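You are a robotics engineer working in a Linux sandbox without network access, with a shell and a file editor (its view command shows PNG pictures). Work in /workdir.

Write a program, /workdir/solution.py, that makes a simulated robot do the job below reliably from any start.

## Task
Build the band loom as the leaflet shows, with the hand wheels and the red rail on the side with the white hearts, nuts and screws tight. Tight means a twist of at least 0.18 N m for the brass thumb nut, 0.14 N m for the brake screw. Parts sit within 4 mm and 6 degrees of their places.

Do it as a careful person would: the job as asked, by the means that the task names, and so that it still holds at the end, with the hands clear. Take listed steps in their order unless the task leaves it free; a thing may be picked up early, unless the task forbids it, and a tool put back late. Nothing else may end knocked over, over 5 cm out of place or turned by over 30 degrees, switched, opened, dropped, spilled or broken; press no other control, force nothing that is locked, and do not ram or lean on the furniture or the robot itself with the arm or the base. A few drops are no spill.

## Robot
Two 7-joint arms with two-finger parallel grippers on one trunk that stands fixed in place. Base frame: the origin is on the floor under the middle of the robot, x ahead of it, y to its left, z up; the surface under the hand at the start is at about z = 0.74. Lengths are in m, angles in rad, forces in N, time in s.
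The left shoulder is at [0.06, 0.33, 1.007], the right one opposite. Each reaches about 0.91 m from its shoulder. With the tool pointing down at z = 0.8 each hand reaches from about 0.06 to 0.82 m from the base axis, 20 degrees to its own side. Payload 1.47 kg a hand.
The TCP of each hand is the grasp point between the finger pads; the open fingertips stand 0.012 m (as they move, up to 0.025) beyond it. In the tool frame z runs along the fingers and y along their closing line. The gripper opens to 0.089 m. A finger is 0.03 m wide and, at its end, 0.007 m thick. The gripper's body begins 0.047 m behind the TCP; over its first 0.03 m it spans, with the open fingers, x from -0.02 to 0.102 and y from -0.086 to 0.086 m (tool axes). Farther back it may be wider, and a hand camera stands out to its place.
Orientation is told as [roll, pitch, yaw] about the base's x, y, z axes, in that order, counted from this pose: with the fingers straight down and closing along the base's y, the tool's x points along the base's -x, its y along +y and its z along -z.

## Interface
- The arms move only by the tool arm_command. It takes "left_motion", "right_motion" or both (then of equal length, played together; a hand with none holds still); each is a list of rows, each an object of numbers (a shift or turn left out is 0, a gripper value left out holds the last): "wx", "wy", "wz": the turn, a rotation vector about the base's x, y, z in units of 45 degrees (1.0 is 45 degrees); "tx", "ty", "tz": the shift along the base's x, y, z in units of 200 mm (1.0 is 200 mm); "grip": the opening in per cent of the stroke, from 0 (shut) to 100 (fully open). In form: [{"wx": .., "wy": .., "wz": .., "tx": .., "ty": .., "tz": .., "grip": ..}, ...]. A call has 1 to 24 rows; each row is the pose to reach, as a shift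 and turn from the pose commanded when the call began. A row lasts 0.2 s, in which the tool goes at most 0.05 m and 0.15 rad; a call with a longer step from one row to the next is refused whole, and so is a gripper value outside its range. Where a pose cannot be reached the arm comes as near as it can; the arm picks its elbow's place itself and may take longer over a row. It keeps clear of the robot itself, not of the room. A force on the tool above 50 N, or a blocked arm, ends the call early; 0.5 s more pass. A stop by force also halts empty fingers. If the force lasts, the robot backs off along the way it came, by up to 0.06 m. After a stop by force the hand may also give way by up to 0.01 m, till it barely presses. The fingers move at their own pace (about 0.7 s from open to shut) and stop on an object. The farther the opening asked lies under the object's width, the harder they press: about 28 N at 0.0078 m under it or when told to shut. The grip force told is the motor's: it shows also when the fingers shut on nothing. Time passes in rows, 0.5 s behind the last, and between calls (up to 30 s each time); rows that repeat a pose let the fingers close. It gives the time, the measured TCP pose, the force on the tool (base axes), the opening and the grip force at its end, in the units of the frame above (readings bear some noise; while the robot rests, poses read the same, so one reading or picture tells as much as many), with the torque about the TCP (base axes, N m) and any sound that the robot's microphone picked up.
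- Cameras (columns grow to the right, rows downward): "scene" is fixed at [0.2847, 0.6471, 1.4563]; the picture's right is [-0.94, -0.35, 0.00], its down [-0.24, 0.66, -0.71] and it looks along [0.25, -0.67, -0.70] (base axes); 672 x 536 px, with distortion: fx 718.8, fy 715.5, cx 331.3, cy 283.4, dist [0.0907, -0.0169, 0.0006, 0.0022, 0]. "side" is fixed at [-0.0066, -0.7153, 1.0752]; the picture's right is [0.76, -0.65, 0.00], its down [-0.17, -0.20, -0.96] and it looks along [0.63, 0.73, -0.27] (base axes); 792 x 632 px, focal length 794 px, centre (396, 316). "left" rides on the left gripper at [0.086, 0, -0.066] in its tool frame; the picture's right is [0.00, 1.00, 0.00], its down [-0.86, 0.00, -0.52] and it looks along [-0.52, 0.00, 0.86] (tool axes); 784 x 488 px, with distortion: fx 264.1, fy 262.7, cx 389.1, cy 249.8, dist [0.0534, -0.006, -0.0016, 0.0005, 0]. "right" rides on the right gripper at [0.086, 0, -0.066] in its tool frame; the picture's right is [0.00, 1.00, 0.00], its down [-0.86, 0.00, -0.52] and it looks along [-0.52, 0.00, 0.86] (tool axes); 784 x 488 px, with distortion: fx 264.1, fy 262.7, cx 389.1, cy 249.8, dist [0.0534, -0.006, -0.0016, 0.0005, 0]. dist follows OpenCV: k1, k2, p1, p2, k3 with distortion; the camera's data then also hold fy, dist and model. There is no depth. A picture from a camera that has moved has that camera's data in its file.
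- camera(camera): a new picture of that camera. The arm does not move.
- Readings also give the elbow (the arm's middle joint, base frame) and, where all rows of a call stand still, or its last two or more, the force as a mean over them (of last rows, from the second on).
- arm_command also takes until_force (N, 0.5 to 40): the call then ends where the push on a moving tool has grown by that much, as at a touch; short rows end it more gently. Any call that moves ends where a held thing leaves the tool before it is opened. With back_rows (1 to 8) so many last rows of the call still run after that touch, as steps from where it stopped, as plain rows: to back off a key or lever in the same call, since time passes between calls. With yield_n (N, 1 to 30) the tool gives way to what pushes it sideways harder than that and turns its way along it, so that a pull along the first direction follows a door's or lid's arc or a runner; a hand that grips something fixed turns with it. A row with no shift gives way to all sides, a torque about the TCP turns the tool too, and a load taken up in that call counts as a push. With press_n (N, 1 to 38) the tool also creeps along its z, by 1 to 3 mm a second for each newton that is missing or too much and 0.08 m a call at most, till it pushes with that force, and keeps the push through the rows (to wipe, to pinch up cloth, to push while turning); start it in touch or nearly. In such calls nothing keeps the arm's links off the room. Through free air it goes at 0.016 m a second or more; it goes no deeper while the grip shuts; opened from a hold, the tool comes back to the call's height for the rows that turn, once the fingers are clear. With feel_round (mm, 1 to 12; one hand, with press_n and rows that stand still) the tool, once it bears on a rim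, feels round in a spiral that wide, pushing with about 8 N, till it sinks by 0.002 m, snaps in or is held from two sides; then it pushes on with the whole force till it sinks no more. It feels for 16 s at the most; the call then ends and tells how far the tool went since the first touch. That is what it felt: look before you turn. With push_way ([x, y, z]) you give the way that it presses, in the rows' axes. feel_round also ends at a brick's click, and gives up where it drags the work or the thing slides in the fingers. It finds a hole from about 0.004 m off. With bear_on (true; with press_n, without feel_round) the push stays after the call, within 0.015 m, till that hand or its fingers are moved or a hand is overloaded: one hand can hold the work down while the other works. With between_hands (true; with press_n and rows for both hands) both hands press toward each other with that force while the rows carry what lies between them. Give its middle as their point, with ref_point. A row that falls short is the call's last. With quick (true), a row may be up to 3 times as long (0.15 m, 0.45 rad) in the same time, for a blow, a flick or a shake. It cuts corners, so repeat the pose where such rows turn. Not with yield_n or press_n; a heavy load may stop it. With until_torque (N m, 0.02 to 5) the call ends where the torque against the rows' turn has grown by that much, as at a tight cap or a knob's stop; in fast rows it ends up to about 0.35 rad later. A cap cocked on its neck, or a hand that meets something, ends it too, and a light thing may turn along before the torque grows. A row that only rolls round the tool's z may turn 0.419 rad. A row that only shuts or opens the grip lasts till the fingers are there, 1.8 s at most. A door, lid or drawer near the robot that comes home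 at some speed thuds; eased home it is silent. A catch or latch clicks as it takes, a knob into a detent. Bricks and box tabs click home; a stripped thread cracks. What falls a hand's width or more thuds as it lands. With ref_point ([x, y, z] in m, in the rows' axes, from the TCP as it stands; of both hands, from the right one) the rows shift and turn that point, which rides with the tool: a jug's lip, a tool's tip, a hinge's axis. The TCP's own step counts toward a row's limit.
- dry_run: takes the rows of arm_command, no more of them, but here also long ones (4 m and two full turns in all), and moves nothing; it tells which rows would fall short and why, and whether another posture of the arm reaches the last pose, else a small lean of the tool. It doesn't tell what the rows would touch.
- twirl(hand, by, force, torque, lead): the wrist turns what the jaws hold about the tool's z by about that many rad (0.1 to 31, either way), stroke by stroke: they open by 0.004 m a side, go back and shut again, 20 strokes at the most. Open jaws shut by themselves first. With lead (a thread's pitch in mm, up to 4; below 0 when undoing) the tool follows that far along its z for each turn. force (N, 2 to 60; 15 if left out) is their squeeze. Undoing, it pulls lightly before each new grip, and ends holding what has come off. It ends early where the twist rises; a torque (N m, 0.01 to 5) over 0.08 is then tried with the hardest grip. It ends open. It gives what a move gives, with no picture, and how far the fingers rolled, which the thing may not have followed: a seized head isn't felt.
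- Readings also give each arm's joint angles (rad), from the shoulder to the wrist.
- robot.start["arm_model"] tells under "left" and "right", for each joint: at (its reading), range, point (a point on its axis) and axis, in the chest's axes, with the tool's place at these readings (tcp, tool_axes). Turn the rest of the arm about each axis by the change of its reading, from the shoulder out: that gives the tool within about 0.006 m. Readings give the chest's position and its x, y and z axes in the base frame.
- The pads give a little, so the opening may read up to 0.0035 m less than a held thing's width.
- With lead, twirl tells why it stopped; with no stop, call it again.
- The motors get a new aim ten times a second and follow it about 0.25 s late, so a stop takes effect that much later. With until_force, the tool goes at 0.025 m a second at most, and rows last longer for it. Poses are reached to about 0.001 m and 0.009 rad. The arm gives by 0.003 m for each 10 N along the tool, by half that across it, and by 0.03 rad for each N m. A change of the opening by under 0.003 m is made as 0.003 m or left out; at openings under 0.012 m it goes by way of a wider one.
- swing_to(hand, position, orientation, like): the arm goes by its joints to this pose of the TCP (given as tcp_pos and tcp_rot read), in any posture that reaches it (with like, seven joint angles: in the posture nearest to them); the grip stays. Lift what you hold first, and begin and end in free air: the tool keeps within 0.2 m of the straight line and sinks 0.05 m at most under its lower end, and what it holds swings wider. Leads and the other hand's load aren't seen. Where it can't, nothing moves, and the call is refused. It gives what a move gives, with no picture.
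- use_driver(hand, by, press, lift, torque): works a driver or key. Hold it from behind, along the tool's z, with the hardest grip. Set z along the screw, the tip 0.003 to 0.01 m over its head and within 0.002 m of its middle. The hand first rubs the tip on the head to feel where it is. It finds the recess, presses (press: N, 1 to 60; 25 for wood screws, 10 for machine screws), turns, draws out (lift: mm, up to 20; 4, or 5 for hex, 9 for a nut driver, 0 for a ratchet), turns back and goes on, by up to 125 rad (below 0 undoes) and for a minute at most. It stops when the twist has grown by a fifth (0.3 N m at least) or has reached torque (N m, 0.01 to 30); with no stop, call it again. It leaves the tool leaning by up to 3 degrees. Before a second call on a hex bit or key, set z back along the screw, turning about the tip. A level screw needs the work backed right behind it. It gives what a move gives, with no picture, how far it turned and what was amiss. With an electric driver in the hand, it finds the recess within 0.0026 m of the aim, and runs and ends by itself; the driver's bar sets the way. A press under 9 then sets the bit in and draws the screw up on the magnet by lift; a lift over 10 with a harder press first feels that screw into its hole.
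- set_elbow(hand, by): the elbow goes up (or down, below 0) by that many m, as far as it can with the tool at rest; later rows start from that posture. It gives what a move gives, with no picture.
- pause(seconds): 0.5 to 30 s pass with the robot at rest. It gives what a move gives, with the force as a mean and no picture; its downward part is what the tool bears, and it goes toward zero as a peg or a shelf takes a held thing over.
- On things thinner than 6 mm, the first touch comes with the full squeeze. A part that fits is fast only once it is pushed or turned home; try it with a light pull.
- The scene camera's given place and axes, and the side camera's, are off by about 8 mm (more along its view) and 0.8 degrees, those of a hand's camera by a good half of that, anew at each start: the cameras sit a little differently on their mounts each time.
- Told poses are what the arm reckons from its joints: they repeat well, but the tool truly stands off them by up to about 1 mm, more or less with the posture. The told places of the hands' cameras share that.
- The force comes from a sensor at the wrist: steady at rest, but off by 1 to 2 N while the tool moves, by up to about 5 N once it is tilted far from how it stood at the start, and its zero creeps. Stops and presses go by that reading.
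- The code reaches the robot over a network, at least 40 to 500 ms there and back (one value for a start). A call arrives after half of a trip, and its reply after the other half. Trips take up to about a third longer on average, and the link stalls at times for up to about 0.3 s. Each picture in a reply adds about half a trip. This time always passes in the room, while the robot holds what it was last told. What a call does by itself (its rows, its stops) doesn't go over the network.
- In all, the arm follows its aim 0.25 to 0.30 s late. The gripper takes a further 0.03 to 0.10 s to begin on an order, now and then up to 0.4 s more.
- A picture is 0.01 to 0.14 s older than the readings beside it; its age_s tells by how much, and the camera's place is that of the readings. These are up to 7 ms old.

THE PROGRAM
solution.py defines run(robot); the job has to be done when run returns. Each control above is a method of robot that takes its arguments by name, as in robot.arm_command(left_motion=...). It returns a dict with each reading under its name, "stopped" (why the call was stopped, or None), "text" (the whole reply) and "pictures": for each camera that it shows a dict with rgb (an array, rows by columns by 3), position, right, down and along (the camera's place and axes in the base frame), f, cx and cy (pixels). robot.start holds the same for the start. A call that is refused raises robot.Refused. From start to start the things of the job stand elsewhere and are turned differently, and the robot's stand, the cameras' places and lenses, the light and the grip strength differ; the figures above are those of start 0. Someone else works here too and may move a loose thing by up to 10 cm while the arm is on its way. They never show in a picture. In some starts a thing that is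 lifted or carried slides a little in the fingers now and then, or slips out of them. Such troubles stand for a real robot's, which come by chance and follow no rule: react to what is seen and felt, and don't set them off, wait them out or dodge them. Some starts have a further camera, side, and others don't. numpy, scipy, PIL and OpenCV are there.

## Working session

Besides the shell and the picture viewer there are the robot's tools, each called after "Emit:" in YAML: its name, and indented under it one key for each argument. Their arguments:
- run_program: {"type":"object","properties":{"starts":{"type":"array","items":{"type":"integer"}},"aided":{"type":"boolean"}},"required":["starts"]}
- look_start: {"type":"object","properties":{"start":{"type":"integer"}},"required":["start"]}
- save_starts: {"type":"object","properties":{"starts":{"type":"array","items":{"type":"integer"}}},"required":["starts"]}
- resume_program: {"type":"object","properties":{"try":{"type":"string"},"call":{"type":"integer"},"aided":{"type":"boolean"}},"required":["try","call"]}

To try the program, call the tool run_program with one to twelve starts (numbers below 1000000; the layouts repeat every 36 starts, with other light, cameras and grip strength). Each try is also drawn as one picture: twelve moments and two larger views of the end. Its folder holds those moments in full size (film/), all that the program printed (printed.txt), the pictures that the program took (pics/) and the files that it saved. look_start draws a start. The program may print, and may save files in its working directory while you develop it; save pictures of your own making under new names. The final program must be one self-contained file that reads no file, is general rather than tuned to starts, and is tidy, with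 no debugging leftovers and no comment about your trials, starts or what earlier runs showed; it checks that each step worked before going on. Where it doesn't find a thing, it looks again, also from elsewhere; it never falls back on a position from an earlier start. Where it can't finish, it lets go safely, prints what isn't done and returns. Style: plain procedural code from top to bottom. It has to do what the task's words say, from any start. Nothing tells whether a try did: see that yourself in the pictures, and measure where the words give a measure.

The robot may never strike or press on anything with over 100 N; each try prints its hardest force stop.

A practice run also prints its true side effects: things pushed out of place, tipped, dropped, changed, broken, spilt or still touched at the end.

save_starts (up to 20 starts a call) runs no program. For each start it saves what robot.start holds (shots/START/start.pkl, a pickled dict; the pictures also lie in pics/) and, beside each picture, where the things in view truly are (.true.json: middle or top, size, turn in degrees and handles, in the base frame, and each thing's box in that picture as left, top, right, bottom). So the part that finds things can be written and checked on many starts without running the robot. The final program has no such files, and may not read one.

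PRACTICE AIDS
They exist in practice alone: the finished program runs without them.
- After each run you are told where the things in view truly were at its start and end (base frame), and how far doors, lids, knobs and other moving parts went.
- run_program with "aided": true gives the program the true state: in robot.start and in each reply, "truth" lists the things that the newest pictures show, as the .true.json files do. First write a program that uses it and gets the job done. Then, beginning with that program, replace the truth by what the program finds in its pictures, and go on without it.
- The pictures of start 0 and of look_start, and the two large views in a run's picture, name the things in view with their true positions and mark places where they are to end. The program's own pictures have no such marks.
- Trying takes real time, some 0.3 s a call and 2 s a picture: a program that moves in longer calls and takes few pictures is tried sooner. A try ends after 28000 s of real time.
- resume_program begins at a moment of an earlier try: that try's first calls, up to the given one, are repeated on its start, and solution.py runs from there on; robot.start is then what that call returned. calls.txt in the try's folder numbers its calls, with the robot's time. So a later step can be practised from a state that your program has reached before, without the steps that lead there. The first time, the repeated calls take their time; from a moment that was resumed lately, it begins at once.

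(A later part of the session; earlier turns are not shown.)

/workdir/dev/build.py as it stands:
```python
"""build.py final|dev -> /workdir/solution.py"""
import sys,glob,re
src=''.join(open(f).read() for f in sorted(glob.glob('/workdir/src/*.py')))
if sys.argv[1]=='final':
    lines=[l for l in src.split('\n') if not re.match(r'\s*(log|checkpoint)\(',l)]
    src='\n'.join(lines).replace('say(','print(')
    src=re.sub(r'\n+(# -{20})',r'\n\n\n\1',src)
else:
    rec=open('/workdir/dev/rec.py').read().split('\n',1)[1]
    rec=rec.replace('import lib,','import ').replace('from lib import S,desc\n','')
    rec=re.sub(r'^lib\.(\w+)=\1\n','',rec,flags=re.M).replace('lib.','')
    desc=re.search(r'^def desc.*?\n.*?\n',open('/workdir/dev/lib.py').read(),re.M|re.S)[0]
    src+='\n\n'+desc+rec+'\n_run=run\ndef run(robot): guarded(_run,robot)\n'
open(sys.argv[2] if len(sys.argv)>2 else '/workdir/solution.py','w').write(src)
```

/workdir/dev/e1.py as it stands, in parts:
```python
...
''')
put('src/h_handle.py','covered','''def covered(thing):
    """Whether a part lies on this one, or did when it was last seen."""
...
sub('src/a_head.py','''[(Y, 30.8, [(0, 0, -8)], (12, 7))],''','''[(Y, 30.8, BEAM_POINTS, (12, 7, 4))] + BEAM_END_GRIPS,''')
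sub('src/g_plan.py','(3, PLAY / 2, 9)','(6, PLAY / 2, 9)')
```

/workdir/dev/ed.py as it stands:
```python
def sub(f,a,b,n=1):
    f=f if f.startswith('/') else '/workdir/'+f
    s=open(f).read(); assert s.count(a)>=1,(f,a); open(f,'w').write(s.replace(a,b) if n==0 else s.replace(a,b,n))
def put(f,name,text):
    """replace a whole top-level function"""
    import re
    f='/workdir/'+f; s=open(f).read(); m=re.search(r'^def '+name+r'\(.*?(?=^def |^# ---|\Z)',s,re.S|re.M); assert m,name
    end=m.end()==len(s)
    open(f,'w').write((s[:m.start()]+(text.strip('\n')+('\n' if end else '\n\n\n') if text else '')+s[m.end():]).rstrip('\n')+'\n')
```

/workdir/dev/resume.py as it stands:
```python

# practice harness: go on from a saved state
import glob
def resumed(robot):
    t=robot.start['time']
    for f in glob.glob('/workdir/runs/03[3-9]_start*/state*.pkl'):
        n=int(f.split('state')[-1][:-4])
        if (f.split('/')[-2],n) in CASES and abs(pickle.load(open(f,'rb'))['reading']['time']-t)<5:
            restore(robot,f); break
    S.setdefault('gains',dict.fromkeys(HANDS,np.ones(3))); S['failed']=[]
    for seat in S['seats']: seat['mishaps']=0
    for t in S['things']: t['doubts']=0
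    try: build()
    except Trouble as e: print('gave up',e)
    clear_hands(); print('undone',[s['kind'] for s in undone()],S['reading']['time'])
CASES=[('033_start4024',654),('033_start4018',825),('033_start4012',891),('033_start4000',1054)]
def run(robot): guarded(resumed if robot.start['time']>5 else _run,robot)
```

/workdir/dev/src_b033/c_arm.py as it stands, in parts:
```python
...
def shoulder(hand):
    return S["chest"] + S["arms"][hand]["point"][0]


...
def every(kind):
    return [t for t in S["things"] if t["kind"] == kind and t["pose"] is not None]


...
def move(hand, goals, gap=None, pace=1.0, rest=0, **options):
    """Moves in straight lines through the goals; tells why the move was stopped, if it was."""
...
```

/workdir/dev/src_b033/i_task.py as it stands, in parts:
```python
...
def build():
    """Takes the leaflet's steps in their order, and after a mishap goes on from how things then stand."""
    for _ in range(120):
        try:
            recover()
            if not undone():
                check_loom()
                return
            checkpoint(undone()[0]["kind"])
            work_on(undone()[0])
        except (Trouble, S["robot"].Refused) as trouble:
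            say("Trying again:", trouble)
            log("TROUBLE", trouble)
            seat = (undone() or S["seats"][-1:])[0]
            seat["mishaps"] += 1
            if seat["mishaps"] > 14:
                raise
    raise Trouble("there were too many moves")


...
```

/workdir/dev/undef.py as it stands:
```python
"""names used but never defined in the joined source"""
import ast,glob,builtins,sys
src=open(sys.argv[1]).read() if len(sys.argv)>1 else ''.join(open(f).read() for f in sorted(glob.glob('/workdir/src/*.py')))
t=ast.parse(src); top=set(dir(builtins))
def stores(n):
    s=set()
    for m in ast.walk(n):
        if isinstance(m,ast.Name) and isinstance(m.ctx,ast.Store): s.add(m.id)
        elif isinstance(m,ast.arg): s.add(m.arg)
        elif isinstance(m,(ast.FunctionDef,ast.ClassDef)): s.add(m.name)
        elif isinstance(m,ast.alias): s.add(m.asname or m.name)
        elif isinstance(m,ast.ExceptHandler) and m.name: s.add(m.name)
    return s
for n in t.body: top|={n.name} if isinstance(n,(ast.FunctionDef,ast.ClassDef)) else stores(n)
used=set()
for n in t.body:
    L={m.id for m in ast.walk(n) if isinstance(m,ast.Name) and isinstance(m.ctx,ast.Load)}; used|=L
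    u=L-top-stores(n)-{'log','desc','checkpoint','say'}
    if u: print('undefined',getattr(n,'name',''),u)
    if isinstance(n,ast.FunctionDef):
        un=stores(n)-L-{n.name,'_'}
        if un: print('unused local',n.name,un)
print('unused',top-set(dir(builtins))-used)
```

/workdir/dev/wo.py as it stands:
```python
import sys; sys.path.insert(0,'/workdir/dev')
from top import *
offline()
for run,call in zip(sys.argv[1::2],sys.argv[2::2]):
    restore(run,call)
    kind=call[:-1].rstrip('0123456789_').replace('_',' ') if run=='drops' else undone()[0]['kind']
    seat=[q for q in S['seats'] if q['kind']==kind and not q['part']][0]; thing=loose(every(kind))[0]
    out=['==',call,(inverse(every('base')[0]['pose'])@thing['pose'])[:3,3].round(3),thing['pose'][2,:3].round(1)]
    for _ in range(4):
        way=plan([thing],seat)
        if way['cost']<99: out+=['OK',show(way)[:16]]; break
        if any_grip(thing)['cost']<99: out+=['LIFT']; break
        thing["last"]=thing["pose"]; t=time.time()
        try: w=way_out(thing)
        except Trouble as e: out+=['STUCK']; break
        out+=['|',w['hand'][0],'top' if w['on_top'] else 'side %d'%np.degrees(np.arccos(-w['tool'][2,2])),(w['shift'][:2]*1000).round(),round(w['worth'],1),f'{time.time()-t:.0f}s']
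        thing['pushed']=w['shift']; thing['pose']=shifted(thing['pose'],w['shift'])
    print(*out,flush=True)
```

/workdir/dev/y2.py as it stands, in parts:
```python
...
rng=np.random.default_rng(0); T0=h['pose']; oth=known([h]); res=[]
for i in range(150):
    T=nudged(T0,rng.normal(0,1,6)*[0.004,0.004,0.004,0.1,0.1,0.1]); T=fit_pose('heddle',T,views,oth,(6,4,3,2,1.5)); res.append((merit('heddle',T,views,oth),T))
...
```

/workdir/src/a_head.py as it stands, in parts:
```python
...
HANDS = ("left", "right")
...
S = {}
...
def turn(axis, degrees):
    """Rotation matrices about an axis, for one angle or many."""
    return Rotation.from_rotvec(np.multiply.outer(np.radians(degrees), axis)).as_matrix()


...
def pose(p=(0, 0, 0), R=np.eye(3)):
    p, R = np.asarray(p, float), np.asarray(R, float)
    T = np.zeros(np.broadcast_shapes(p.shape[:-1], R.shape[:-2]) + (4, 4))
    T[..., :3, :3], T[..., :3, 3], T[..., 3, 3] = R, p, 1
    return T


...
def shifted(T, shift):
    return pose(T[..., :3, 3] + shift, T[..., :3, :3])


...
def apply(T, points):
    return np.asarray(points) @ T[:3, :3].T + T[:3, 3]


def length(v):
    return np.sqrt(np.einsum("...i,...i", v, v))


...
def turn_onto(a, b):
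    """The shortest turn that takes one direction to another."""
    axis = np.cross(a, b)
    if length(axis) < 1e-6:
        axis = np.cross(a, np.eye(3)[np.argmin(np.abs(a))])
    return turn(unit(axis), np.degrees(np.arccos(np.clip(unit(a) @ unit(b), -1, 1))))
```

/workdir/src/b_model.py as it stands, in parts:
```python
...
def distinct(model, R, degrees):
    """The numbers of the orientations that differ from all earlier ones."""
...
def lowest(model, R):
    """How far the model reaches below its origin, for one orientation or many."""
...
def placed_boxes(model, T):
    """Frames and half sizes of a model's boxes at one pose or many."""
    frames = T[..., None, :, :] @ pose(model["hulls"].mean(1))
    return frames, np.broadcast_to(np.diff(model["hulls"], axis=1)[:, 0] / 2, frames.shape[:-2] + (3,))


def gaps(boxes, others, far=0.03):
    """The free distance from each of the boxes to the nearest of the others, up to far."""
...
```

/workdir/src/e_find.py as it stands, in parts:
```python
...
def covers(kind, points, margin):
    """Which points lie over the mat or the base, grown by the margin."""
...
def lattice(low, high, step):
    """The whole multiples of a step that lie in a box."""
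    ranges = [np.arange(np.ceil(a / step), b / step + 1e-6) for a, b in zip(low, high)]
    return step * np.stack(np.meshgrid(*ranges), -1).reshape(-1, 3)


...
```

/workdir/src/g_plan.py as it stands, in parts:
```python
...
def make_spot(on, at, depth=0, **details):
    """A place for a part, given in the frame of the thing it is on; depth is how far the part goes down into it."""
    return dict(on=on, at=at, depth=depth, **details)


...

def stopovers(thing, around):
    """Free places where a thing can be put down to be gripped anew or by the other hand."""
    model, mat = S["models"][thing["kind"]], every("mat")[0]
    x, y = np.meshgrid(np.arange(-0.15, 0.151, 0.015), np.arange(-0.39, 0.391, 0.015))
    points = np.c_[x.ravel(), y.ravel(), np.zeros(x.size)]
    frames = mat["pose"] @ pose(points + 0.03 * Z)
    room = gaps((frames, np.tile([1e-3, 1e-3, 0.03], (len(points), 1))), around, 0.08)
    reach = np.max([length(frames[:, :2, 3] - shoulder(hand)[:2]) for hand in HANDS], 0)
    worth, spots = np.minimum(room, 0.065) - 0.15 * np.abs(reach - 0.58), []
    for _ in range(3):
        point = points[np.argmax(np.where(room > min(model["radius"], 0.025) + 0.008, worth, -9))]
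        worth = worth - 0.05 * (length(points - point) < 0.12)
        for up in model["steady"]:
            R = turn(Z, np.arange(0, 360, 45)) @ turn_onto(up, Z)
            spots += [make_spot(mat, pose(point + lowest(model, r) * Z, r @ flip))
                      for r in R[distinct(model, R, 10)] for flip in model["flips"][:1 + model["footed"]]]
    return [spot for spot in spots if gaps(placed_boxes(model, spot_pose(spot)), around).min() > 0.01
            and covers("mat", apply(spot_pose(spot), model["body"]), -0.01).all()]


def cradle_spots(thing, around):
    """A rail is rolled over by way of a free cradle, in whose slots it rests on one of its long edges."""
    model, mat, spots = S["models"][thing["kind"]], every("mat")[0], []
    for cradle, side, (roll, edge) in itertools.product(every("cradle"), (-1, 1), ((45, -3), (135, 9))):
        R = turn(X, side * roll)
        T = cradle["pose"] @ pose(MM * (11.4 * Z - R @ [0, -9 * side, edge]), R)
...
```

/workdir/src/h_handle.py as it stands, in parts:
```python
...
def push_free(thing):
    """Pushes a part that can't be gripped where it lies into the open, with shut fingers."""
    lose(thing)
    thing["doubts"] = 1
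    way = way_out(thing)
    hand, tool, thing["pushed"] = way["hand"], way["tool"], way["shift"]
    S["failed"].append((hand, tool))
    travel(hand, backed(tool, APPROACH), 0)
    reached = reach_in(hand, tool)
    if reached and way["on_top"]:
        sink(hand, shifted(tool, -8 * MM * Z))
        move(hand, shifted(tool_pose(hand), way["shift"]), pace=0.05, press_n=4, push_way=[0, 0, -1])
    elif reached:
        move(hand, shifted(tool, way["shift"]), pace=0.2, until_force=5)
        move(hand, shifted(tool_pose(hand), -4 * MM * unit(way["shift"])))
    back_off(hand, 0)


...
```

```bash
cd /workdir/dev; export OMP_NUM_THREADS=1; cat > /tmp/e5.py <<'E'
import sys; sys.path.insert(0,'/workdir/dev')
from ed import *
put('src/g_plan.py','stopovers','''
def stopovers(thing, around):
    """Free spots at three places on the mat where a thing can be put down to be gripped anew or by the other hand."""
    model, mat = S["models"][thing["kind"]], every("mat")[0]
    points = lattice((-0.15, -0.39, 0), (0.15, 0.39, 0), 0.015)
    frames = mat["pose"] @ pose(points + 0.03 * Z)
    room = gaps((frames, np.tile([1e-3, 1e-3, 0.03], (len(points), 1))), around, 0.08)
    reach = np.max([length(frames[:, :2, 3] - shoulder(hand)[:2]) for hand in HANDS], 0)
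    worth = np.minimum(room, 0.065) - 0.15 * np.abs(reach - 0.58) - 9 * (room < min(model["radius"], 0.025) + 0.008)
    turns = [turn(Z, np.arange(0, 360, 45)) @ turn_onto(up, Z) for up in model["steady"]]
    R = np.array([r @ flip for R in turns for r in R[distinct(model, R, 10)]
                  for flip in model["flips"][:1 + model["footed"]]])
    places = []
    for _ in range(40):
        point = points[np.argmax(worth)]
        poses = pose(point + np.outer(lowest(model, R), Z), R)
        free = gaps(placed_boxes(model, mat["pose"] @ poses), around).min(1) > 0.01
        spots = [make_spot(mat, T) for T in poses[free]
                 if covers("mat", apply(mat["pose"] @ T, model["body"]), -0.01).all()]
        worth = worth - 0.05 * (length(points - point) < (0.12 if spots else 0.02))
        places += [spots] * bool(spots)
        if len(places) == 3:
            break
    return sum(places, [])
''')
sub('src/h_handle.py','''        move(hand, shifted(tool, way["shift"]), pace=0.2, until_force=5)
''','''        if move(hand, shifted(tool, way["shift"]), pace=0.2, until_force=5):
            thing["pushed"] = -way["shift"]
''')
sub('src/i_task.py','''seat["mishaps"] > 14''','''seat["mishaps"] > 24''')
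sub('src/i_task.py','''range(120)''','''range(150)''')
E
python3 /tmp/e5.py; ls ../runs/034_start4024 | grep state | tr '\n' ' '; python3 wo.py 033_start4012 891 033_start4000 1054 034_start4024 $(ls ../runs/034_start4024 | grep state | sed 's/state//;s/.pkl//' | sort -n | tail -1)  034_start4024 776
```

```text
state654.pkl state660.pkl state681.pkl state687.pkl state701.pkl state707.pkl state721.pkl state735.pkl state748.pkl state762.pkl state775.pkl state793.pkl state812.pkl state831.pkl state845.pkl == 891 [ 0.041 -0.304  0.   ] [ 0.9  0.4 -0. ] OK 7.6 right stop g
== 1054 [-0.065  0.225 -0.018] [1.  0.  0.1] OK 7.5 left stop gr
== 845 [ 0.008 -0.2   -0.02 ] [ 1. -0.  0.] | r side 24 [19. -5.] -0.2 4s OK 7.5 right stop gTraceback (most recent call last):
  File "/workdir/dev/wo.py", line 5, in <module>
    restore(run,call)
    ~~~~~~~^^^^^^^^^^
  File "/workdir/dev/top.py", line 5, in restore
    S.update(pickle.load(open(f'/workdir/runs/{run}/state{call}.pkl','rb')))
                         ~~~~^^^^^^^^^^^^^^^^^^^^^^^^^^^^^^^^^^^^^^^^^^^^^
FileNotFoundError: [Errno 2] No such file or directory: '/workdir/runs/034_start4024/state776.pkl'
```

```bash
cd /workdir; python3 dev/build.py dev; cat dev/resume.py >> solution.py; python3 -c "import ast;ast.parse(open('solution.py').read())"
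```

```text
(no output)
```

Emit:
resume_program:
  try: "033_start4024"
  call: 654
  aided: true

```text
start 4024: the program ran to its end; ended at 1712 s after 103 calls; force stops 0; side effects: none; picture: runs/035_start4024/film.png
truly, at the start (base frame, m): notched post middle [0.602, 0.154, 0.782], turned -180.0 degrees; notched post middle [0.548, 0.348, 0.782], turned -100.0 degrees; notched post middle [0.735, 0.112, 0.774], turned -108.0 degrees; notched post middle [0.677, 0.37, 0.782], turned -109.0 degrees; grooved post middle [0.622, 0.351, 0.782], turned 169.0 degrees; wooden washer middle [0.411, 0.144, 0.752], turned 28.0 degrees; grooved post middle [0.771, 0.311, 0.774], turned -174.0 degrees; wooden washer middle [0.519, 0.252, 0.752], turned -132.0 degrees; warp beam middle [0.562, -0.245, 0.77], turned -90.0 degrees; cloth beam middle [0.562, -0.315, 0.77], turned -90.0 degrees; brake rail middle [0.431, -0.101, 0.757], turned 86.0 degrees; plain rail middle [0.692, -0.02, 0.757], turned -90.0 degrees; rigid heddle middle [0.61, -0.405, 0.796], turned -90.0 degrees; brass thumb nut middle [0.381, 0.302, 0.755], turned -79.0 degrees; brass thumb nut middle [0.376, 0.075, 0.755], turned 65.0 degrees; brake screw middle [0.528, -0.381, 0.761], turned 35.0 degrees
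truly, at the end (base frame, m): notched post middle [0.492, -0.129, 0.79], turned 90.0 degrees; notched post middle [0.628, -0.129, 0.79], turned -90.0 degrees; notched post middle [0.492, 0.09, 0.79], turned -90.0 degrees; notched post middle [0.628, 0.091, 0.79], turned -90.0 degrees; grooved post middle [0.619, -0.019, 0.79], turned -90.0 degrees; wooden washer middle [0.491, -0.019, 0.84], turned -61.0 degrees; grooved post middle [0.501, -0.019, 0.79], turned 90.0 degrees; wooden washer middle [0.628, -0.019, 0.84], turned 154.0 degrees; warp beam middle [0.553, 0.091, 0.81], turned -90.0 degrees; cloth beam middle [0.552, -0.129, 0.81], turned -90.0 degrees; brake rail middle [0.491, -0.019, 0.827], turned 89.0 degrees; plain rail middle [0.628, -0.019, 0.827], turned -90.0 degrees; rigid heddle middle [0.561, -0.019, 0.817], turned -90.0 degrees; brass thumb nut middle [0.628, -0.019, 0.857], turned -103.0 degrees; brass thumb nut middle [0.492, -0.019, 0.857], turned 64.0 degrees; brake screw middle [0.49, -0.129, 0.838], turned -63.0 degrees
undone [] 1711.5
```

```bash
cd /workdir; grep -v "picture\|round" runs/035_start4024/log.txt | grep "TROUBLE\|found again\|until_force': 5\|press_n\|PLAN\|pick\|in hand\|placed\|left " | cut -c1-170 | head -70
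```

```text
[   1 1453] TROUBLE no way to grip the heddle was found
[  17 1464] found again heddle [594.9, -195.7, 768.9] yaw -79.1 tilt 70.5 0.65 True loose
[  41 1485] #664 arm_c r n=5 {'until_force': 5} p=[614.2, -197.0, 794.5] r=[0, -25, 111] F=[0.6, 0.1, -0.3] gap=0.0 q357=[0.9, -0.3, 1.5] 
[  50 1488] TROUBLE no way to grip the heddle was found
[  71 1502] found again heddle [563.6, -205.5, 767.5] yaw -88.5 tilt 74.0 0.63 False loose
[  71 1502] TROUBLE no way to grip the heddle was found
[  93 1520] found again heddle [563.2, -205.5, 767.5] yaw -90.6 tilt 74.1 0.71 True loose
[ 118 1545] #686 arm_c r n=3 {'until_force': 5} p=[608.8, -198.9, 793.9] r=[0, -25, 108] F=[2.5, 0.9, -0.2] gap=0.0 q357=[0.5, 0.2, 1.2] stopped in row 3 (right hand): to
[ 122 1548] TROUBLE no way to grip the heddle was found
[ 140 1561] found again heddle [554.8, -208.5, 766.8] yaw -85.6 tilt 73.3 0.67 False loose
[ 141 1561] TROUBLE no way to grip the heddle was found
[ 160 1578] found again heddle [554.7, -208.5, 766.6] yaw -88.2 tilt 73.5 0.63 True loose
[ 185 1603] #707 arm_c r n=3 {'until_force': 5} p=[497.1, -206.2, 786.0] r=[0, -25, 61] F=[-0.1, 0.1, 0.1] gap=0.0 q357=[0.7, 0.8, 1.5] 
[ 190 1606] TROUBLE no way to grip the heddle was found
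[ 204 1615] found again heddle [562.9, -214.9, 765.2] yaw -78.4 tilt 71.3 0.65 False loose
[ 205 1615] PLAN heddle right 7.1 stop
[ 214 1627] pick heddle 0.81 [  0.1   0.2  -0.4 -10.3  -1.5   2.5] [563.1, -214.7, 764.7] yaw -78.2 tilt 71.9
[ 233 1643] in hand 0.59 [0.7 0.6 0.1 0.4] 0.48 [0.5 0.3 0.8 3.8] 
[ 247 1650] placed 0.81 [ 0.5 -0.2  0.   0.  -0.1 -6.6]
[ 249 1650] PLAN heddle right 4.7 final
[ 256 1659] pick heddle 0.72 [ 1.6 -0.1  0.   0.3 -0.4 -1.6] [421.7, 204.9, 752.7] yaw 178.9 tilt 87.7
[ 277 1676] in hand 0.72 [ 1.5 -1.7 -0.   1.3] 0.64 [ 0.5 -0.5 -3.7 -1.6] 
[ 324 1693] left -0.0 aim, at [ 0.   0.  -0.2 -0. ] push [-0.1 -0.5]
[ 332 1695] placed 0.67 [ 1.2  0.3 -0.   0.7  0.  -1.2]
```

```bash
cd /workdir; rm -rf dev/src_b036; cp -r src dev/src_b036; python3 dev/build.py final; python3 dev/undef.py; awk 'length>120' solution.py | wc -l; python3 dev/build.py dev; cat dev/stress.py >> solution.py; python3 -c "import ast;ast.parse(open('solution.py').read())"; df -h /workdir | tail -1
```

```text
unused {'run'}
0
/dev/vda        252G   11G   71G  13% /
```

Emit:
run_program:
  starts: [4037,4040,4043,4046,4049,4052,4055,4058,4061,4064,4067]
  aided: true

```text
start 4037: the program ran to its end; ended at 3221 s after 1299 calls; force stops 0; side effects: loom heddle on the floor; picture: runs/036_start4037/film.png
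truly, at the start (base frame, m): notched post middle [0.857, 0.454, 0.774], turned -164.0 degrees; notched post middle [0.72, 0.444, 0.782], turned 81.0 degrees; notched post middle [0.802, 0.331, 0.782], turned 38.0 degrees; notched post middle [0.776, 0.377, 0.782], turned -147.0 degrees; grooved post middle [0.709, 0.526, 0.782], turned -2.0 degrees; wooden washer middle [0.529, 0.392, 0.752], turned 151.0 degrees; grooved post middle [0.703, 0.382, 0.782], turned 127.0 degrees; wooden washer middle [0.631, 0.47, 0.752], turned -40.0 degrees; warp beam middle [0.662, -0.095, 0.77], turned -90.0 degrees; cloth beam middle [0.662, -0.165, 0.77], turned -90.0 degrees; brake rail middle [0.515, 0.185, 0.757], turned 85.0 degrees; plain rail middle [0.809, -0.148, 0.757], turned -81.0 degrees; rigid heddle middle [0.71, -0.255, 0.796], turned -90.0 degrees; brass thumb nut middle [0.452, 0.181, 0.75], turned -21.0 degrees; brass thumb nut middle [0.517, 0.494, 0.755], turned 29.0 degrees; brake screw middle [0.565, -0.223, 0.761], turned -176.0 degrees
truly, at the end (base frame, m): notched post middle [0.592, 0.241, 0.79], turned 90.0 degrees; notched post middle [0.593, 0.021, 0.79], turned -90.0 degrees; notched post middle [0.729, 0.021, 0.79], turned 90.0 degrees; notched post middle [0.728, 0.241, 0.79], turned 90.0 degrees; grooved post middle [0.72, 0.131, 0.79], turned -90.0 degrees; wooden washer middle [0.593, 0.13, 0.84], turned 46.0 degrees; grooved post middle [0.601, 0.131, 0.79], turned 90.0 degrees; wooden washer middle [0.728, 0.131, 0.84], turned -145.0 degrees; warp beam middle [0.652, 0.241, 0.81], turned -89.0 degrees; cloth beam middle [0.652, 0.021, 0.81], turned -90.0 degrees; brake rail middle [0.593, 0.13, 0.827], turned 90.0 degrees; plain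 rail middle [0.728, 0.131, 0.827], turned -90.0 degrees; rigid heddle middle [0.924, -0.686, 0.005], turned 100.0 degrees; brass thumb nut middle [0.592, 0.131, 0.857], turned -147.0 degrees; brass thumb nut middle [0.728, 0.131, 0.857], turned -31.0 degrees; brake screw middle [0.593, 0.24, 0.838], turned -77.0 degrees
FAILED screw 2182 there is no room to grip the screw or to push it
drops {'red rail': 1, 'blue rail': 1, 'screw': 2}
FAILED heddle 3187 too long
Giving up (Stuck): too long
drops {'red rail': 1, 'blue rail': 1, 'screw': 2, 'heddle': 1}
Not done: heddle

start 4040: the program ran to its end; ended at 1975 s after 810 calls; force stops 0; side effects: none; picture: runs/036_start4040/film.png
truly, at the start (base frame, m): notched post middle [0.664, 0.342, 0.782], turned -135.0 degrees; notched post middle [0.625, 0.286, 0.782], turned -40.0 degrees; notched post middle [0.761, -0.022, 0.756], turned -8.0 degrees; notched post middle [0.701, 0.255, 0.782], turned -178.0 degrees; grooved post middle [0.612, 0.36, 0.782], turned -94.0 degrees; wooden washer middle [0.495, 0.416, 0.748], turned 140.0 degrees; grooved post middle [0.707, 0.14, 0.782], turned 107.0 degrees; wooden washer middle [0.506, 0.324, 0.752], turned -19.0 degrees; warp beam middle [0.562, -0.245, 0.77], turned -90.0 degrees; cloth beam middle [0.562, -0.315, 0.77], turned -90.0 degrees; brake rail middle [0.415, -0.02, 0.757], turned -90.0 degrees; plain rail middle [0.692, -0.02, 0.757], turned -90.0 degrees; rigid heddle middle [0.61, -0.405, 0.796], turned -90.0 degrees; brass thumb nut middle [0.611, 0.416, 0.748], turned 77.0 degrees; brass thumb nut middle [0.354, 0.31, 0.752], turned -163.0 degrees; brake screw middle [0.413, -0.343, 0.761], turned -2.0 degrees
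truly, at the end (base frame, m): notched post middle [0.629, -0.13, 0.79], turned 90.0 degrees; notched post middle [0.494, -0.129, 0.79], turned -90.0 degrees; notched post middle [0.629, 0.091, 0.79], turned -90.0 degrees; notched post middle [0.493, 0.09, 0.79], turned 90.0 degrees; grooved post middle [0.62, -0.019, 0.79], turned -90.0 degrees; wooden washer middle [0.628, -0.019, 0.84], turned -22.0 degrees; grooved post middle [0.502, -0.02, 0.79], turned 90.0 degrees; wooden washer middle [0.493, -0.02, 0.84], turned 172.0 degrees; warp beam middle [0.551, 0.09, 0.81], turned -90.0 degrees; cloth beam middle [0.554, -0.129, 0.81], turned -90.0 degrees; brake rail middle [0.493, -0.019, 0.827], turned -90.0 degrees; plain rail middle [0.629, -0.019, 0.827], turned -90.0 degrees; rigid heddle middle [0.56, -0.02, 0.817], turned 90.0 degrees; brass thumb nut middle [0.629, -0.019, 0.857], turned 40.0 degrees; brass thumb nut middle [0.493, -0.02, 0.857], turned -27.0 degrees; brake screw middle [0.492, 0.091, 0.838], turned 131.0 degrees
drops {'notched post': 1, 'cloth beam': 1, 'blue rail': 1, 'washer': 2, 'heddle': 3}
The loom is built.

start 4043: the program ran to its end; ended at 2218 s after 976 calls; force stops 0; side effects: none; picture: runs/036_start4043/film.png
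truly, at the start (base frame, m): notched post middle [0.663, 0.08, 0.782], turned -90.0 degrees; notched post middle [0.508, 0.326, 0.782], turned 70.0 degrees; notched post middle [0.641, 0.139, 0.782], turned 110.0 degrees; notched post middle [0.725, 0.293, 0.774], turned 50.0 degrees; grooved post middle [0.566, 0.324, 0.782], turned 114.0 degrees; wooden washer middle [0.353, 0.192, 0.752], turned 96.0 degrees; grooved post middle [0.665, 0.403, 0.782], turned 51.0 degrees; wooden washer middle [0.457, 0.348, 0.752], turned -34.0 degrees; warp beam middle [0.512, -0.195, 0.77], turned -90.0 degrees; cloth beam middle [0.512, -0.265, 0.77], turned -90.0 degrees; brake rail middle [0.389, -0.063, 0.757], turned 92.0 degrees; plain rail middle [0.647, -0.206, 0.757], turned 86.0 degrees; rigid heddle middle [0.56, -0.355, 0.796], turned -90.0 degrees; brass thumb nut middle [0.381, 0.423, 0.755], turned -70.0 degrees; brass thumb nut middle [0.458, 0.446, 0.755], turned 104.0 degrees; brake screw middle [0.379, -0.276, 0.761], turned -119.0 degrees
truly, at the end (base frame, m): notched post middle [0.578, 0.139, 0.79], turned -90.0 degrees; notched post middle [0.578, -0.081, 0.79], turned 90.0 degrees; notched post middle [0.442, -0.08, 0.79], turned 90.0 degrees; notched post middle [0.442, 0.14, 0.79], turned 91.0 degrees; grooved post middle [0.451, 0.029, 0.79], turned 90.0 degrees; wooden washer middle [0.442, 0.03, 0.84], turned 90.0 degrees; grooved post middle [0.569, 0.029, 0.79], turned -90.0 degrees; wooden washer middle [0.578, 0.029, 0.84], turned -125.0 degrees; warp beam middle [0.502, 0.139, 0.81], turned -90.0 degrees; cloth beam middle [0.502, -0.08, 0.81], turned -90.0 degrees; brake rail middle [0.442, 0.03, 0.827], turned 90.0 degrees; plain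 rail middle [0.579, 0.029, 0.827], turned 90.0 degrees; rigid heddle middle [0.509, 0.03, 0.817], turned -90.0 degrees; brass thumb nut middle [0.578, 0.029, 0.857], turned -114.0 degrees; brass thumb nut middle [0.45, 0.088, 0.779], turned 55.0 degrees; brake screw middle [0.441, -0.08, 0.838], turned -42.0 degrees
FAILED nut 1504 there is no room to grip the nut or to push it
drops {'blue rail': 1, 'nut': 1}
drops {'blue rail': 1, 'nut': 1, 'screw': 2, 'heddle': 3}
The loom is built.

start 4046: the program ran to its end; ended at 1698 s after 678 calls; force stops 0; side effects: none; picture: runs/036_start4046/film.png
truly, at the start (base frame, m): notched post middle [0.751, 0.177, 0.782], turned 80.0 degrees; notched post middle [0.597, 0.268, 0.782], turned 72.0 degrees; notched post middle [0.863, 0.239, 0.774], turned 14.0 degrees; notched post middle [0.741, 0.371, 0.782], turned 166.0 degrees; grooved post middle [0.666, 0.376, 0.782], turned -119.0 degrees; wooden washer middle [0.441, 0.237, 0.752], turned 5.0 degrees; grooved post middle [0.761, 0.31, 0.782], turned 135.0 degrees; wooden washer middle [0.619, 0.314, 0.752], turned 177.0 degrees; warp beam middle [0.612, -0.245, 0.77], turned -90.0 degrees; cloth beam middle [0.612, -0.315, 0.77], turned -90.0 degrees; brake rail middle [0.465, -0.02, 0.757], turned -90.0 degrees; plain rail middle [0.742, -0.02, 0.757], turned -90.0 degrees; rigid heddle middle [0.66, -0.405, 0.796], turned -90.0 degrees; brass thumb nut middle [0.4, 0.322, 0.749], turned 136.0 degrees; brass thumb nut middle [0.538, 0.203, 0.755], turned -67.0 degrees; brake screw middle [0.468, -0.314, 0.761], turned -1.0 degrees
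truly, at the end (base frame, m): notched post middle [0.679, -0.13, 0.79], turned 90.0 degrees; notched post middle [0.543, -0.131, 0.79], turned 90.0 degrees; notched post middle [0.543, 0.089, 0.79], turned -90.0 degrees; notched post middle [0.678, 0.09, 0.79], turned 90.0 degrees; grooved post middle [0.67, -0.02, 0.79], turned -90.0 degrees; wooden washer middle [0.441, 0.237, 0.752], turned 5.0 degrees; grooved post middle [0.552, -0.021, 0.79], turned 90.0 degrees; wooden washer middle [0.619, 0.314, 0.752], turned 177.0 degrees; warp beam middle [0.603, 0.09, 0.81], turned -90.0 degrees; cloth beam middle [0.603, -0.13, 0.81], turned 90.0 degrees; brake rail middle [0.543, -0.021, 0.827], turned -89.0 degrees; plain rail middle [0.589, 0.031, 0.817], turned -58.0 degrees; rigid heddle middle [0.66, -0.405, 0.796], turned -90.0 degrees; brass thumb nut middle [0.4, 0.322, 0.749], turned 135.0 degrees; brass thumb nut middle [0.538, 0.203, 0.755], turned -67.0 degrees; brake screw middle [0.469, -0.313, 0.761], turned 43.0 degrees
FAILED blue rail 1690 too long
Giving up (Stuck): too long
drops {'grooved post': 1, 'warp beam': 1, 'cloth beam': 1, 'blue rail': 1}
Not done: blue rail, washer, washer, nut, nut, screw, screw, heddle

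start 4049: the program ran to its end; ended at 2109 s after 879 calls; force stops 0; side effects: loom brake0 on the floor; picture: runs/036_start4049/film.png
truly, at the start (base frame, m): notched post middle [0.801, 0.374, 0.774], turned 146.0 degrees; notched post middle [0.621, 0.359, 0.782], turned -42.0 degrees; notched post middle [0.813, 0.297, 0.774], turned -90.0 degrees; notched post middle [0.725, 0.337, 0.782], turned 60.0 degrees; grooved post middle [0.631, 0.453, 0.782], turned -82.0 degrees; wooden washer middle [0.449, 0.398, 0.752], turned -85.0 degrees; grooved post middle [0.694, 0.48, 0.782], turned 44.0 degrees; wooden washer middle [0.561, 0.394, 0.752], turned -157.0 degrees; warp beam middle [0.612, -0.145, 0.77], turned -90.0 degrees; cloth beam middle [0.612, -0.215, 0.77], turned -90.0 degrees; brake rail middle [0.465, 0.08, 0.757], turned -90.0 degrees; plain rail middle [0.765, -0.046, 0.753], turned -101.0 degrees; rigid heddle middle [0.66, -0.305, 0.796], turned -90.0 degrees; brass thumb nut middle [0.522, 0.338, 0.755], turned 52.0 degrees; brass thumb nut middle [0.42, 0.166, 0.755], turned -161.0 degrees; brake screw middle [0.533, -0.269, 0.761], turned 101.0 degrees
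truly, at the end (base frame, m): notched post middle [0.542, 0.19, 0.79], turned 90.0 degrees; notched post middle [0.542, -0.03, 0.79], turned -90.0 degrees; notched post middle [0.678, -0.03, 0.79], turned -90.0 degrees; notched post middle [0.678, 0.19, 0.79], turned 90.0 degrees; grooved post middle [0.669, 0.08, 0.79], turned -90.0 degrees; wooden washer middle [0.678, 0.08, 0.84], turned 160.0 degrees; grooved post middle [0.551, 0.08, 0.79], turned 89.0 degrees; wooden washer middle [0.542, 0.079, 0.84], turned 127.0 degrees; warp beam middle [0.602, 0.189, 0.81], turned -90.0 degrees; cloth beam middle [0.603, -0.03, 0.81], turned -90.0 degrees; brake rail middle [0.542, 0.079, 0.827], turned -90.0 degrees; plain rail middle [0.678, 0.08, 0.827], turned -90.0 degrees; rigid heddle middle [0.61, 0.079, 0.817], turned -90.0 degrees; brass thumb nut middle [0.678, 0.08, 0.857], turned 35.0 degrees; brass thumb nut middle [0.542, 0.08, 0.857], turned -172.0 degrees; brake screw middle [0.071, -0.42, 0.016], turned 102.0 degrees
FAILED screw 1837 too long
drops {'notched post': 1, 'warp beam': 1, 'red rail': 1, 'washer': 1, 'screw': 1}
drops {'notched post': 1, 'warp beam': 1, 'red rail': 1, 'washer': 1, 'screw': 1, 'heddle': 3}
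The loom is built.

start 4052: the program ran to its end; ended at 1577 s after 690 calls; force stops 0; side effects: none; picture: runs/036_start4052/film.png
truly, at the start (base frame, m): notched post middle [0.758, 0.415, 0.749], turned 94.0 degrees; notched post middle [0.59, 0.42, 0.782], turned -97.0 degrees; notched post middle [0.634, 0.38, 0.782], turned 109.0 degrees; notched post middle [0.651, 0.444, 0.782], turned -34.0 degrees; grooved post middle [0.547, 0.484, 0.782], turned 25.0 degrees; wooden washer middle [0.367, 0.147, 0.752], turned -16.0 degrees; grooved post middle [0.783, 0.507, 0.774], turned -167.0 degrees; wooden washer middle [0.611, 0.516, 0.752], turned -77.0 degrees; warp beam middle [0.562, -0.095, 0.77], turned -90.0 degrees; cloth beam middle [0.562, -0.165, 0.77], turned -90.0 degrees; brake rail middle [0.415, 0.13, 0.757], turned -90.0 degrees; plain rail middle [0.707, 0.101, 0.757], turned -92.0 degrees; rigid heddle middle [0.61, -0.255, 0.796], turned -90.0 degrees; brass thumb nut middle [0.475, 0.495, 0.755], turned -92.0 degrees; brass thumb nut middle [0.401, 0.394, 0.755], turned 129.0 degrees; brake screw middle [0.414, -0.149, 0.761], turned 96.0 degrees
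truly, at the end (base frame, m): notched post middle [0.492, 0.24, 0.79], turned -90.0 degrees; notched post middle [0.492, 0.02, 0.79], turned -90.0 degrees; notched post middle [0.629, 0.02, 0.79], turned 90.0 degrees; notched post middle [0.628, 0.24, 0.79], turned -90.0 degrees; grooved post middle [0.619, 0.13, 0.79], turned -90.0 degrees; wooden washer middle [0.493, 0.13, 0.84], turned -20.0 degrees; grooved post middle [0.501, 0.13, 0.79], turned 90.0 degrees; wooden washer middle [0.629, 0.13, 0.84], turned 178.0 degrees; warp beam middle [0.552, 0.24, 0.81], turned -90.0 degrees; cloth beam middle [0.552, 0.02, 0.81], turned -90.0 degrees; brake rail middle [0.492, 0.13, 0.827], turned 90.0 degrees; plain rail middle [0.627, 0.13, 0.827], turned -90.0 degrees; rigid heddle middle [0.56, 0.13, 0.817], turned -90.0 degrees; brass thumb nut middle [0.492, 0.13, 0.857], turned 77.0 degrees; brass thumb nut middle [0.628, 0.13, 0.857], turned 94.0 degrees; brake screw middle [0.493, 0.02, 0.838], turned -76.0 degrees
drops {'grooved post': 1, 'red rail': 1, 'blue rail': 1, 'washer': 1, 'nut': 2}
The loom is built.

start 4055: the program ran to its end; ended at 1149 s after 493 calls; force stops 0; side effects: none; picture: runs/036_start4055/film.png
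truly, at the start (base frame, m): notched post middle [0.813, 0.304, 0.774], turned 49.0 degrees; notched post middle [0.665, 0.347, 0.782], turned 64.0 degrees; notched post middle [0.697, 0.227, 0.782], turned -57.0 degrees; notched post middle [0.634, 0.23, 0.782], turned -165.0 degrees; grooved post middle [0.598, 0.415, 0.782], turned -77.0 degrees; wooden washer middle [0.527, 0.395, 0.752], turned -61.0 degrees; grooved post middle [0.736, 0.37, 0.782], turned 47.0 degrees; wooden washer middle [0.638, 0.298, 0.752], turned 69.0 degrees; warp beam middle [0.612, -0.195, 0.77], turned -90.0 degrees; cloth beam middle [0.612, -0.265, 0.77], turned -90.0 degrees; brake rail middle [0.465, 0.03, 0.757], turned -90.0 degrees; plain rail middle [0.742, 0.03, 0.757], turned -90.0 degrees; rigid heddle middle [0.66, -0.355, 0.796], turned -90.0 degrees; brass thumb nut middle [0.587, 0.271, 0.755], turned -69.0 degrees; brass thumb nut middle [0.533, 0.257, 0.755], turned 18.0 degrees; brake screw middle [0.729, -0.322, 0.761], turned 13.0 degrees
truly, at the end (base frame, m): notched post middle [0.542, 0.139, 0.79], turned 90.0 degrees; notched post middle [0.678, -0.081, 0.79], turned 90.0 degrees; notched post middle [0.678, 0.139, 0.79], turned -90.0 degrees; notched post middle [0.542, -0.08, 0.79], turned 90.0 degrees; grooved post middle [0.669, 0.029, 0.79], turned -90.0 degrees; wooden washer middle [0.678, 0.03, 0.84], turned -156.0 degrees; grooved post middle [0.551, 0.029, 0.79], turned 90.0 degrees; wooden washer middle [0.542, 0.029, 0.84], turned 33.0 degrees; warp beam middle [0.603, 0.139, 0.81], turned -90.0 degrees; cloth beam middle [0.601, -0.081, 0.81], turned -90.0 degrees; brake rail middle [0.541, 0.029, 0.833], turned -90.0 degrees; plain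 rail middle [0.677, 0.029, 0.827], turned -90.0 degrees; rigid heddle middle [0.61, 0.029, 0.817], turned -90.0 degrees; brass thumb nut middle [0.542, 0.029, 0.857], turned -100.0 degrees; brass thumb nut middle [0.678, 0.029, 0.857], turned 4.0 degrees; brake screw middle [0.541, 0.138, 0.838], turned 24.0 degrees
drops {'red rail': 1, 'washer': 2, 'screw': 1}
The loom is built.

start 4058: the program ran to its end; ended at 4256 s after 1657 calls; force stops 0; side effects: none; picture: runs/036_start4058/film.png
truly, at the start (base frame, m): notched post middle [0.676, 0.312, 0.782], turned 108.0 degrees; notched post middle [0.613, 0.369, 0.782], turned -60.0 degrees; notched post middle [0.834, 0.203, 0.749], turned -86.0 degrees; notched post middle [0.8, 0.071, 0.774], turned -78.0 degrees; grooved post middle [0.566, 0.449, 0.782], turned -173.0 degrees; wooden washer middle [0.404, 0.26, 0.749], turned 163.0 degrees; grooved post middle [0.756, 0.423, 0.782], turned 51.0 degrees; wooden washer middle [0.56, 0.37, 0.752], turned -90.0 degrees; warp beam middle [0.612, -0.145, 0.77], turned -90.0 degrees; cloth beam middle [0.612, -0.215, 0.77], turned -90.0 degrees; brake rail middle [0.465, 0.08, 0.757], turned -90.0 degrees; plain rail middle [0.742, 0.08, 0.757], turned -90.0 degrees; rigid heddle middle [0.66, -0.305, 0.796], turned -90.0 degrees; brass thumb nut middle [0.425, 0.444, 0.755], turned -116.0 degrees; brass thumb nut middle [0.423, 0.128, 0.755], turned -19.0 degrees; brake screw middle [0.435, -0.307, 0.761], turned 54.0 degrees
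truly, at the end (base frame, m): notched post middle [0.678, -0.029, 0.79], turned 90.0 degrees; notched post middle [0.542, -0.029, 0.79], turned -90.0 degrees; notched post middle [0.542, 0.191, 0.79], turned -90.0 degrees; notched post middle [0.678, 0.191, 0.79], turned -90.0 degrees; grooved post middle [0.669, 0.081, 0.79], turned -90.0 degrees; wooden washer middle [0.583, 0.065, 0.783], turned 92.0 degrees; grooved post middle [0.551, 0.081, 0.79], turned 90.0 degrees; wooden washer middle [0.678, 0.081, 0.84], turned -160.0 degrees; warp beam middle [0.602, 0.191, 0.81], turned 90.0 degrees; cloth beam middle [0.601, -0.029, 0.81], turned -90.0 degrees; brake rail middle [0.569, -0.084, 0.81], turned -80.0 degrees; plain rail middle [0.678, 0.081, 0.827], turned -90.0 degrees; rigid heddle middle [0.471, -0.161, 0.793], turned 21.0 degrees; brass thumb nut middle [0.542, 0.081, 0.857], turned 155.0 degrees; brass thumb nut middle [0.678, 0.081, 0.857], turned 11.0 degrees; brake screw middle [0.542, 0.191, 0.831], turned 134.0 degrees
FAILED screw 2966 too long
drops {'warp beam': 1, 'red rail': 1, 'nut': 2, 'screw': 2}
Giving up (RuntimeError): dev time cap
drops {'warp beam': 1, 'red rail': 1, 'nut': 2, 'screw': 2, 'heddle': 3}
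Not done: heddle

start 4061: the program ran to its end; ended at 2524 s after 912 calls; force stops 0; side effects: none; picture: runs/036_start4061/film.png
truly, at the start (base frame, m): notched post middle [0.711, 0.206, 0.782], turned -111.0 degrees; notched post middle [0.518, 0.362, 0.782], turned -109.0 degrees; notched post middle [0.692, 0.142, 0.782], turned -112.0 degrees; notched post middle [0.653, 0.307, 0.782], turned 22.0 degrees; grooved post middle [0.591, 0.244, 0.782], turned 137.0 degrees; wooden washer middle [0.396, 0.173, 0.752], turned -101.0 degrees; grooved post middle [0.765, 0.268, 0.758], turned -81.0 degrees; wooden washer middle [0.618, 0.376, 0.752], turned -24.0 degrees; warp beam middle [0.562, -0.245, 0.77], turned -90.0 degrees; cloth beam middle [0.562, -0.315, 0.77], turned -90.0 degrees; brake rail middle [0.415, -0.02, 0.757], turned -90.0 degrees; plain rail middle [0.692, -0.02, 0.757], turned -90.0 degrees; rigid heddle middle [0.61, -0.405, 0.796], turned -90.0 degrees; brass thumb nut middle [0.533, 0.189, 0.755], turned -4.0 degrees; brass thumb nut middle [0.411, 0.371, 0.755], turned 54.0 degrees; brake screw middle [0.518, -0.432, 0.761], turned 174.0 degrees
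truly, at the end (base frame, m): notched post middle [0.628, -0.131, 0.79], turned -90.0 degrees; notched post middle [0.628, 0.089, 0.79], turned -90.0 degrees; notched post middle [0.492, -0.13, 0.79], turned -90.0 degrees; notched post middle [0.493, 0.089, 0.79], turned 90.0 degrees; grooved post middle [0.619, -0.021, 0.79], turned -90.0 degrees; wooden washer middle [0.492, -0.02, 0.84], turned -172.0 degrees; grooved post middle [0.501, -0.02, 0.79], turned 90.0 degrees; wooden washer middle [0.628, -0.022, 0.84], turned -115.0 degrees; warp beam middle [0.553, 0.089, 0.81], turned -90.0 degrees; cloth beam middle [0.552, -0.13, 0.81], turned -90.0 degrees; brake rail middle [0.492, -0.02, 0.827], turned -90.0 degrees; plain rail middle [0.629, -0.021, 0.827], turned -90.0 degrees; rigid heddle middle [0.559, -0.021, 0.817], turned -91.0 degrees; brass thumb nut middle [0.492, -0.021, 0.857], turned -4.0 degrees; brass thumb nut middle [0.628, -0.021, 0.857], turned -10.0 degrees; brake screw middle [0.492, -0.13, 0.838], turned -95.0 degrees
drops {'nut': 1, 'heddle': 3}
The loom is built.

start 4064: the program ran to its end; ended at 2722 s after 1230 calls; force stops 1, the hardest at 104 N; side effects: loom rail back on the floor; picture: runs/036_start4064/film.png
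truly, at the start (base frame, m): notched post middle [0.841, 0.427, 0.774], turned 77.0 degrees; notched post middle [0.523, 0.367, 0.782], turned 9.0 degrees; notched post middle [0.582, 0.259, 0.782], turned 5.0 degrees; notched post middle [0.769, 0.117, 0.749], turned 77.0 degrees; grooved post middle [0.607, 0.422, 0.782], turned 66.0 degrees; wooden washer middle [0.468, 0.419, 0.752], turned 60.0 degrees; grooved post middle [0.762, 0.288, 0.774], turned 166.0 degrees; wooden washer middle [0.629, 0.327, 0.752], turned 64.0 degrees; warp beam middle [0.562, -0.195, 0.77], turned -90.0 degrees; cloth beam middle [0.562, -0.265, 0.77], turned -90.0 degrees; brake rail middle [0.415, 0.03, 0.757], turned -90.0 degrees; plain rail middle [0.692, 0.03, 0.757], turned -90.0 degrees; rigid heddle middle [0.61, -0.355, 0.796], turned -90.0 degrees; brass thumb nut middle [0.404, 0.3, 0.755], turned -5.0 degrees; brass thumb nut middle [0.47, 0.324, 0.755], turned -81.0 degrees; brake screw middle [0.689, -0.357, 0.761], turned 57.0 degrees
truly, at the end (base frame, m): notched post middle [0.457, 0.15, 0.79], turned -135.0 degrees; notched post middle [0.302, -0.006, 0.79], turned -135.0 degrees; notched post middle [0.399, -0.102, 0.79], turned 45.0 degrees; notched post middle [0.553, 0.054, 0.79], turned 46.0 degrees; grooved post middle [0.385, 0.065, 0.79], turned -135.0 degrees; wooden washer middle [0.679, 0.01, 0.752], turned -138.0 degrees; grooved post middle [0.469, -0.018, 0.79], turned -135.0 degrees; wooden washer middle [0.38, 0.071, 0.84], turned -14.0 degrees; warp beam middle [0.499, 0.109, 0.81], turned -135.0 degrees; cloth beam middle [0.347, -0.05, 0.81], turned -135.0 degrees; brake rail middle [0.38, 0.072, 0.827], turned -134.0 degrees; plain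 rail middle [0.295, 0.236, 0.009], turned 3.0 degrees; rigid heddle middle [0.427, 0.025, 0.817], turned -135.0 degrees; brass thumb nut middle [0.379, 0.072, 0.857], turned -36.0 degrees; brass thumb nut middle [0.766, 0.006, 0.747], turned 43.0 degrees; brake screw middle [0.456, 0.152, 0.838], turned 19.0 degrees
drops {'grooved post': 1, 'warp beam': 1, 'washer': 2, 'nut': 2, 'screw': 2, 'heddle': 3}
The loom is built.

start 4067: the program ran to its end; ended at 3147 s after 1249 calls; force stops 0; side effects: loom brake0 on the floor; picture: runs/036_start4067/film.png
truly, at the start (base frame, m): notched post middle [0.767, 0.285, 0.774], turned 135.0 degrees; notched post middle [0.564, 0.287, 0.782], turned 176.0 degrees; notched post middle [0.649, 0.13, 0.782], turned 39.0 degrees; notched post middle [0.721, 0.234, 0.774], turned -140.0 degrees; grooved post middle [0.482, 0.321, 0.782], turned 29.0 degrees; wooden washer middle [0.326, 0.057, 0.752], turned -143.0 degrees; grooved post middle [0.713, 0.305, 0.774], turned 97.0 degrees; wooden washer middle [0.524, 0.246, 0.752], turned 46.0 degrees; warp beam middle [0.512, -0.245, 0.77], turned -90.0 degrees; cloth beam middle [0.512, -0.315, 0.77], turned -90.0 degrees; brake rail middle [0.365, -0.02, 0.757], turned -90.0 degrees; plain rail middle [0.644, -0.073, 0.757], turned 99.0 degrees; rigid heddle middle [0.56, -0.405, 0.796], turned -90.0 degrees; brass thumb nut middle [0.538, 0.403, 0.755], turned 56.0 degrees; brass thumb nut middle [0.443, 0.389, 0.755], turned 87.0 degrees; brake screw middle [0.448, -0.445, 0.761], turned -137.0 degrees
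truly, at the end (base frame, m): notched post middle [0.442, 0.089, 0.79], turned 90.0 degrees; notched post middle [0.578, -0.13, 0.79], turned 90.0 degrees; notched post middle [0.442, -0.131, 0.79], turned 90.0 degrees; notched post middle [0.578, 0.089, 0.79], turned -90.0 degrees; grooved post middle [0.569, -0.021, 0.79], turned -90.0 degrees; wooden washer middle [0.578, -0.021, 0.84], turned 171.0 degrees; grooved post middle [0.451, -0.021, 0.79], turned 89.0 degrees; wooden washer middle [0.441, -0.02, 0.84], turned -27.0 degrees; warp beam middle [0.503, 0.089, 0.81], turned -90.0 degrees; cloth beam middle [0.502, -0.131, 0.81], turned -89.0 degrees; brake rail middle [0.441, -0.021, 0.827], turned -90.0 degrees; plain rail middle [0.579, -0.021, 0.827], turned 90.0 degrees; rigid heddle middle [0.511, -0.021, 0.817], turned 90.0 degrees; brass thumb nut middle [0.578, -0.021, 0.857], turned -140.0 degrees; brass thumb nut middle [0.442, -0.021, 0.857], turned -177.0 degrees; brake screw middle [1.192, 0.93, 0.013], turned 11.0 degrees
FAILED screw 2283 too long
drops {'blue rail': 1, 'nut': 2, 'screw': 2}
drops {'blue rail': 1, 'nut': 2, 'screw': 2, 'heddle': 1}
The loom is built.
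```

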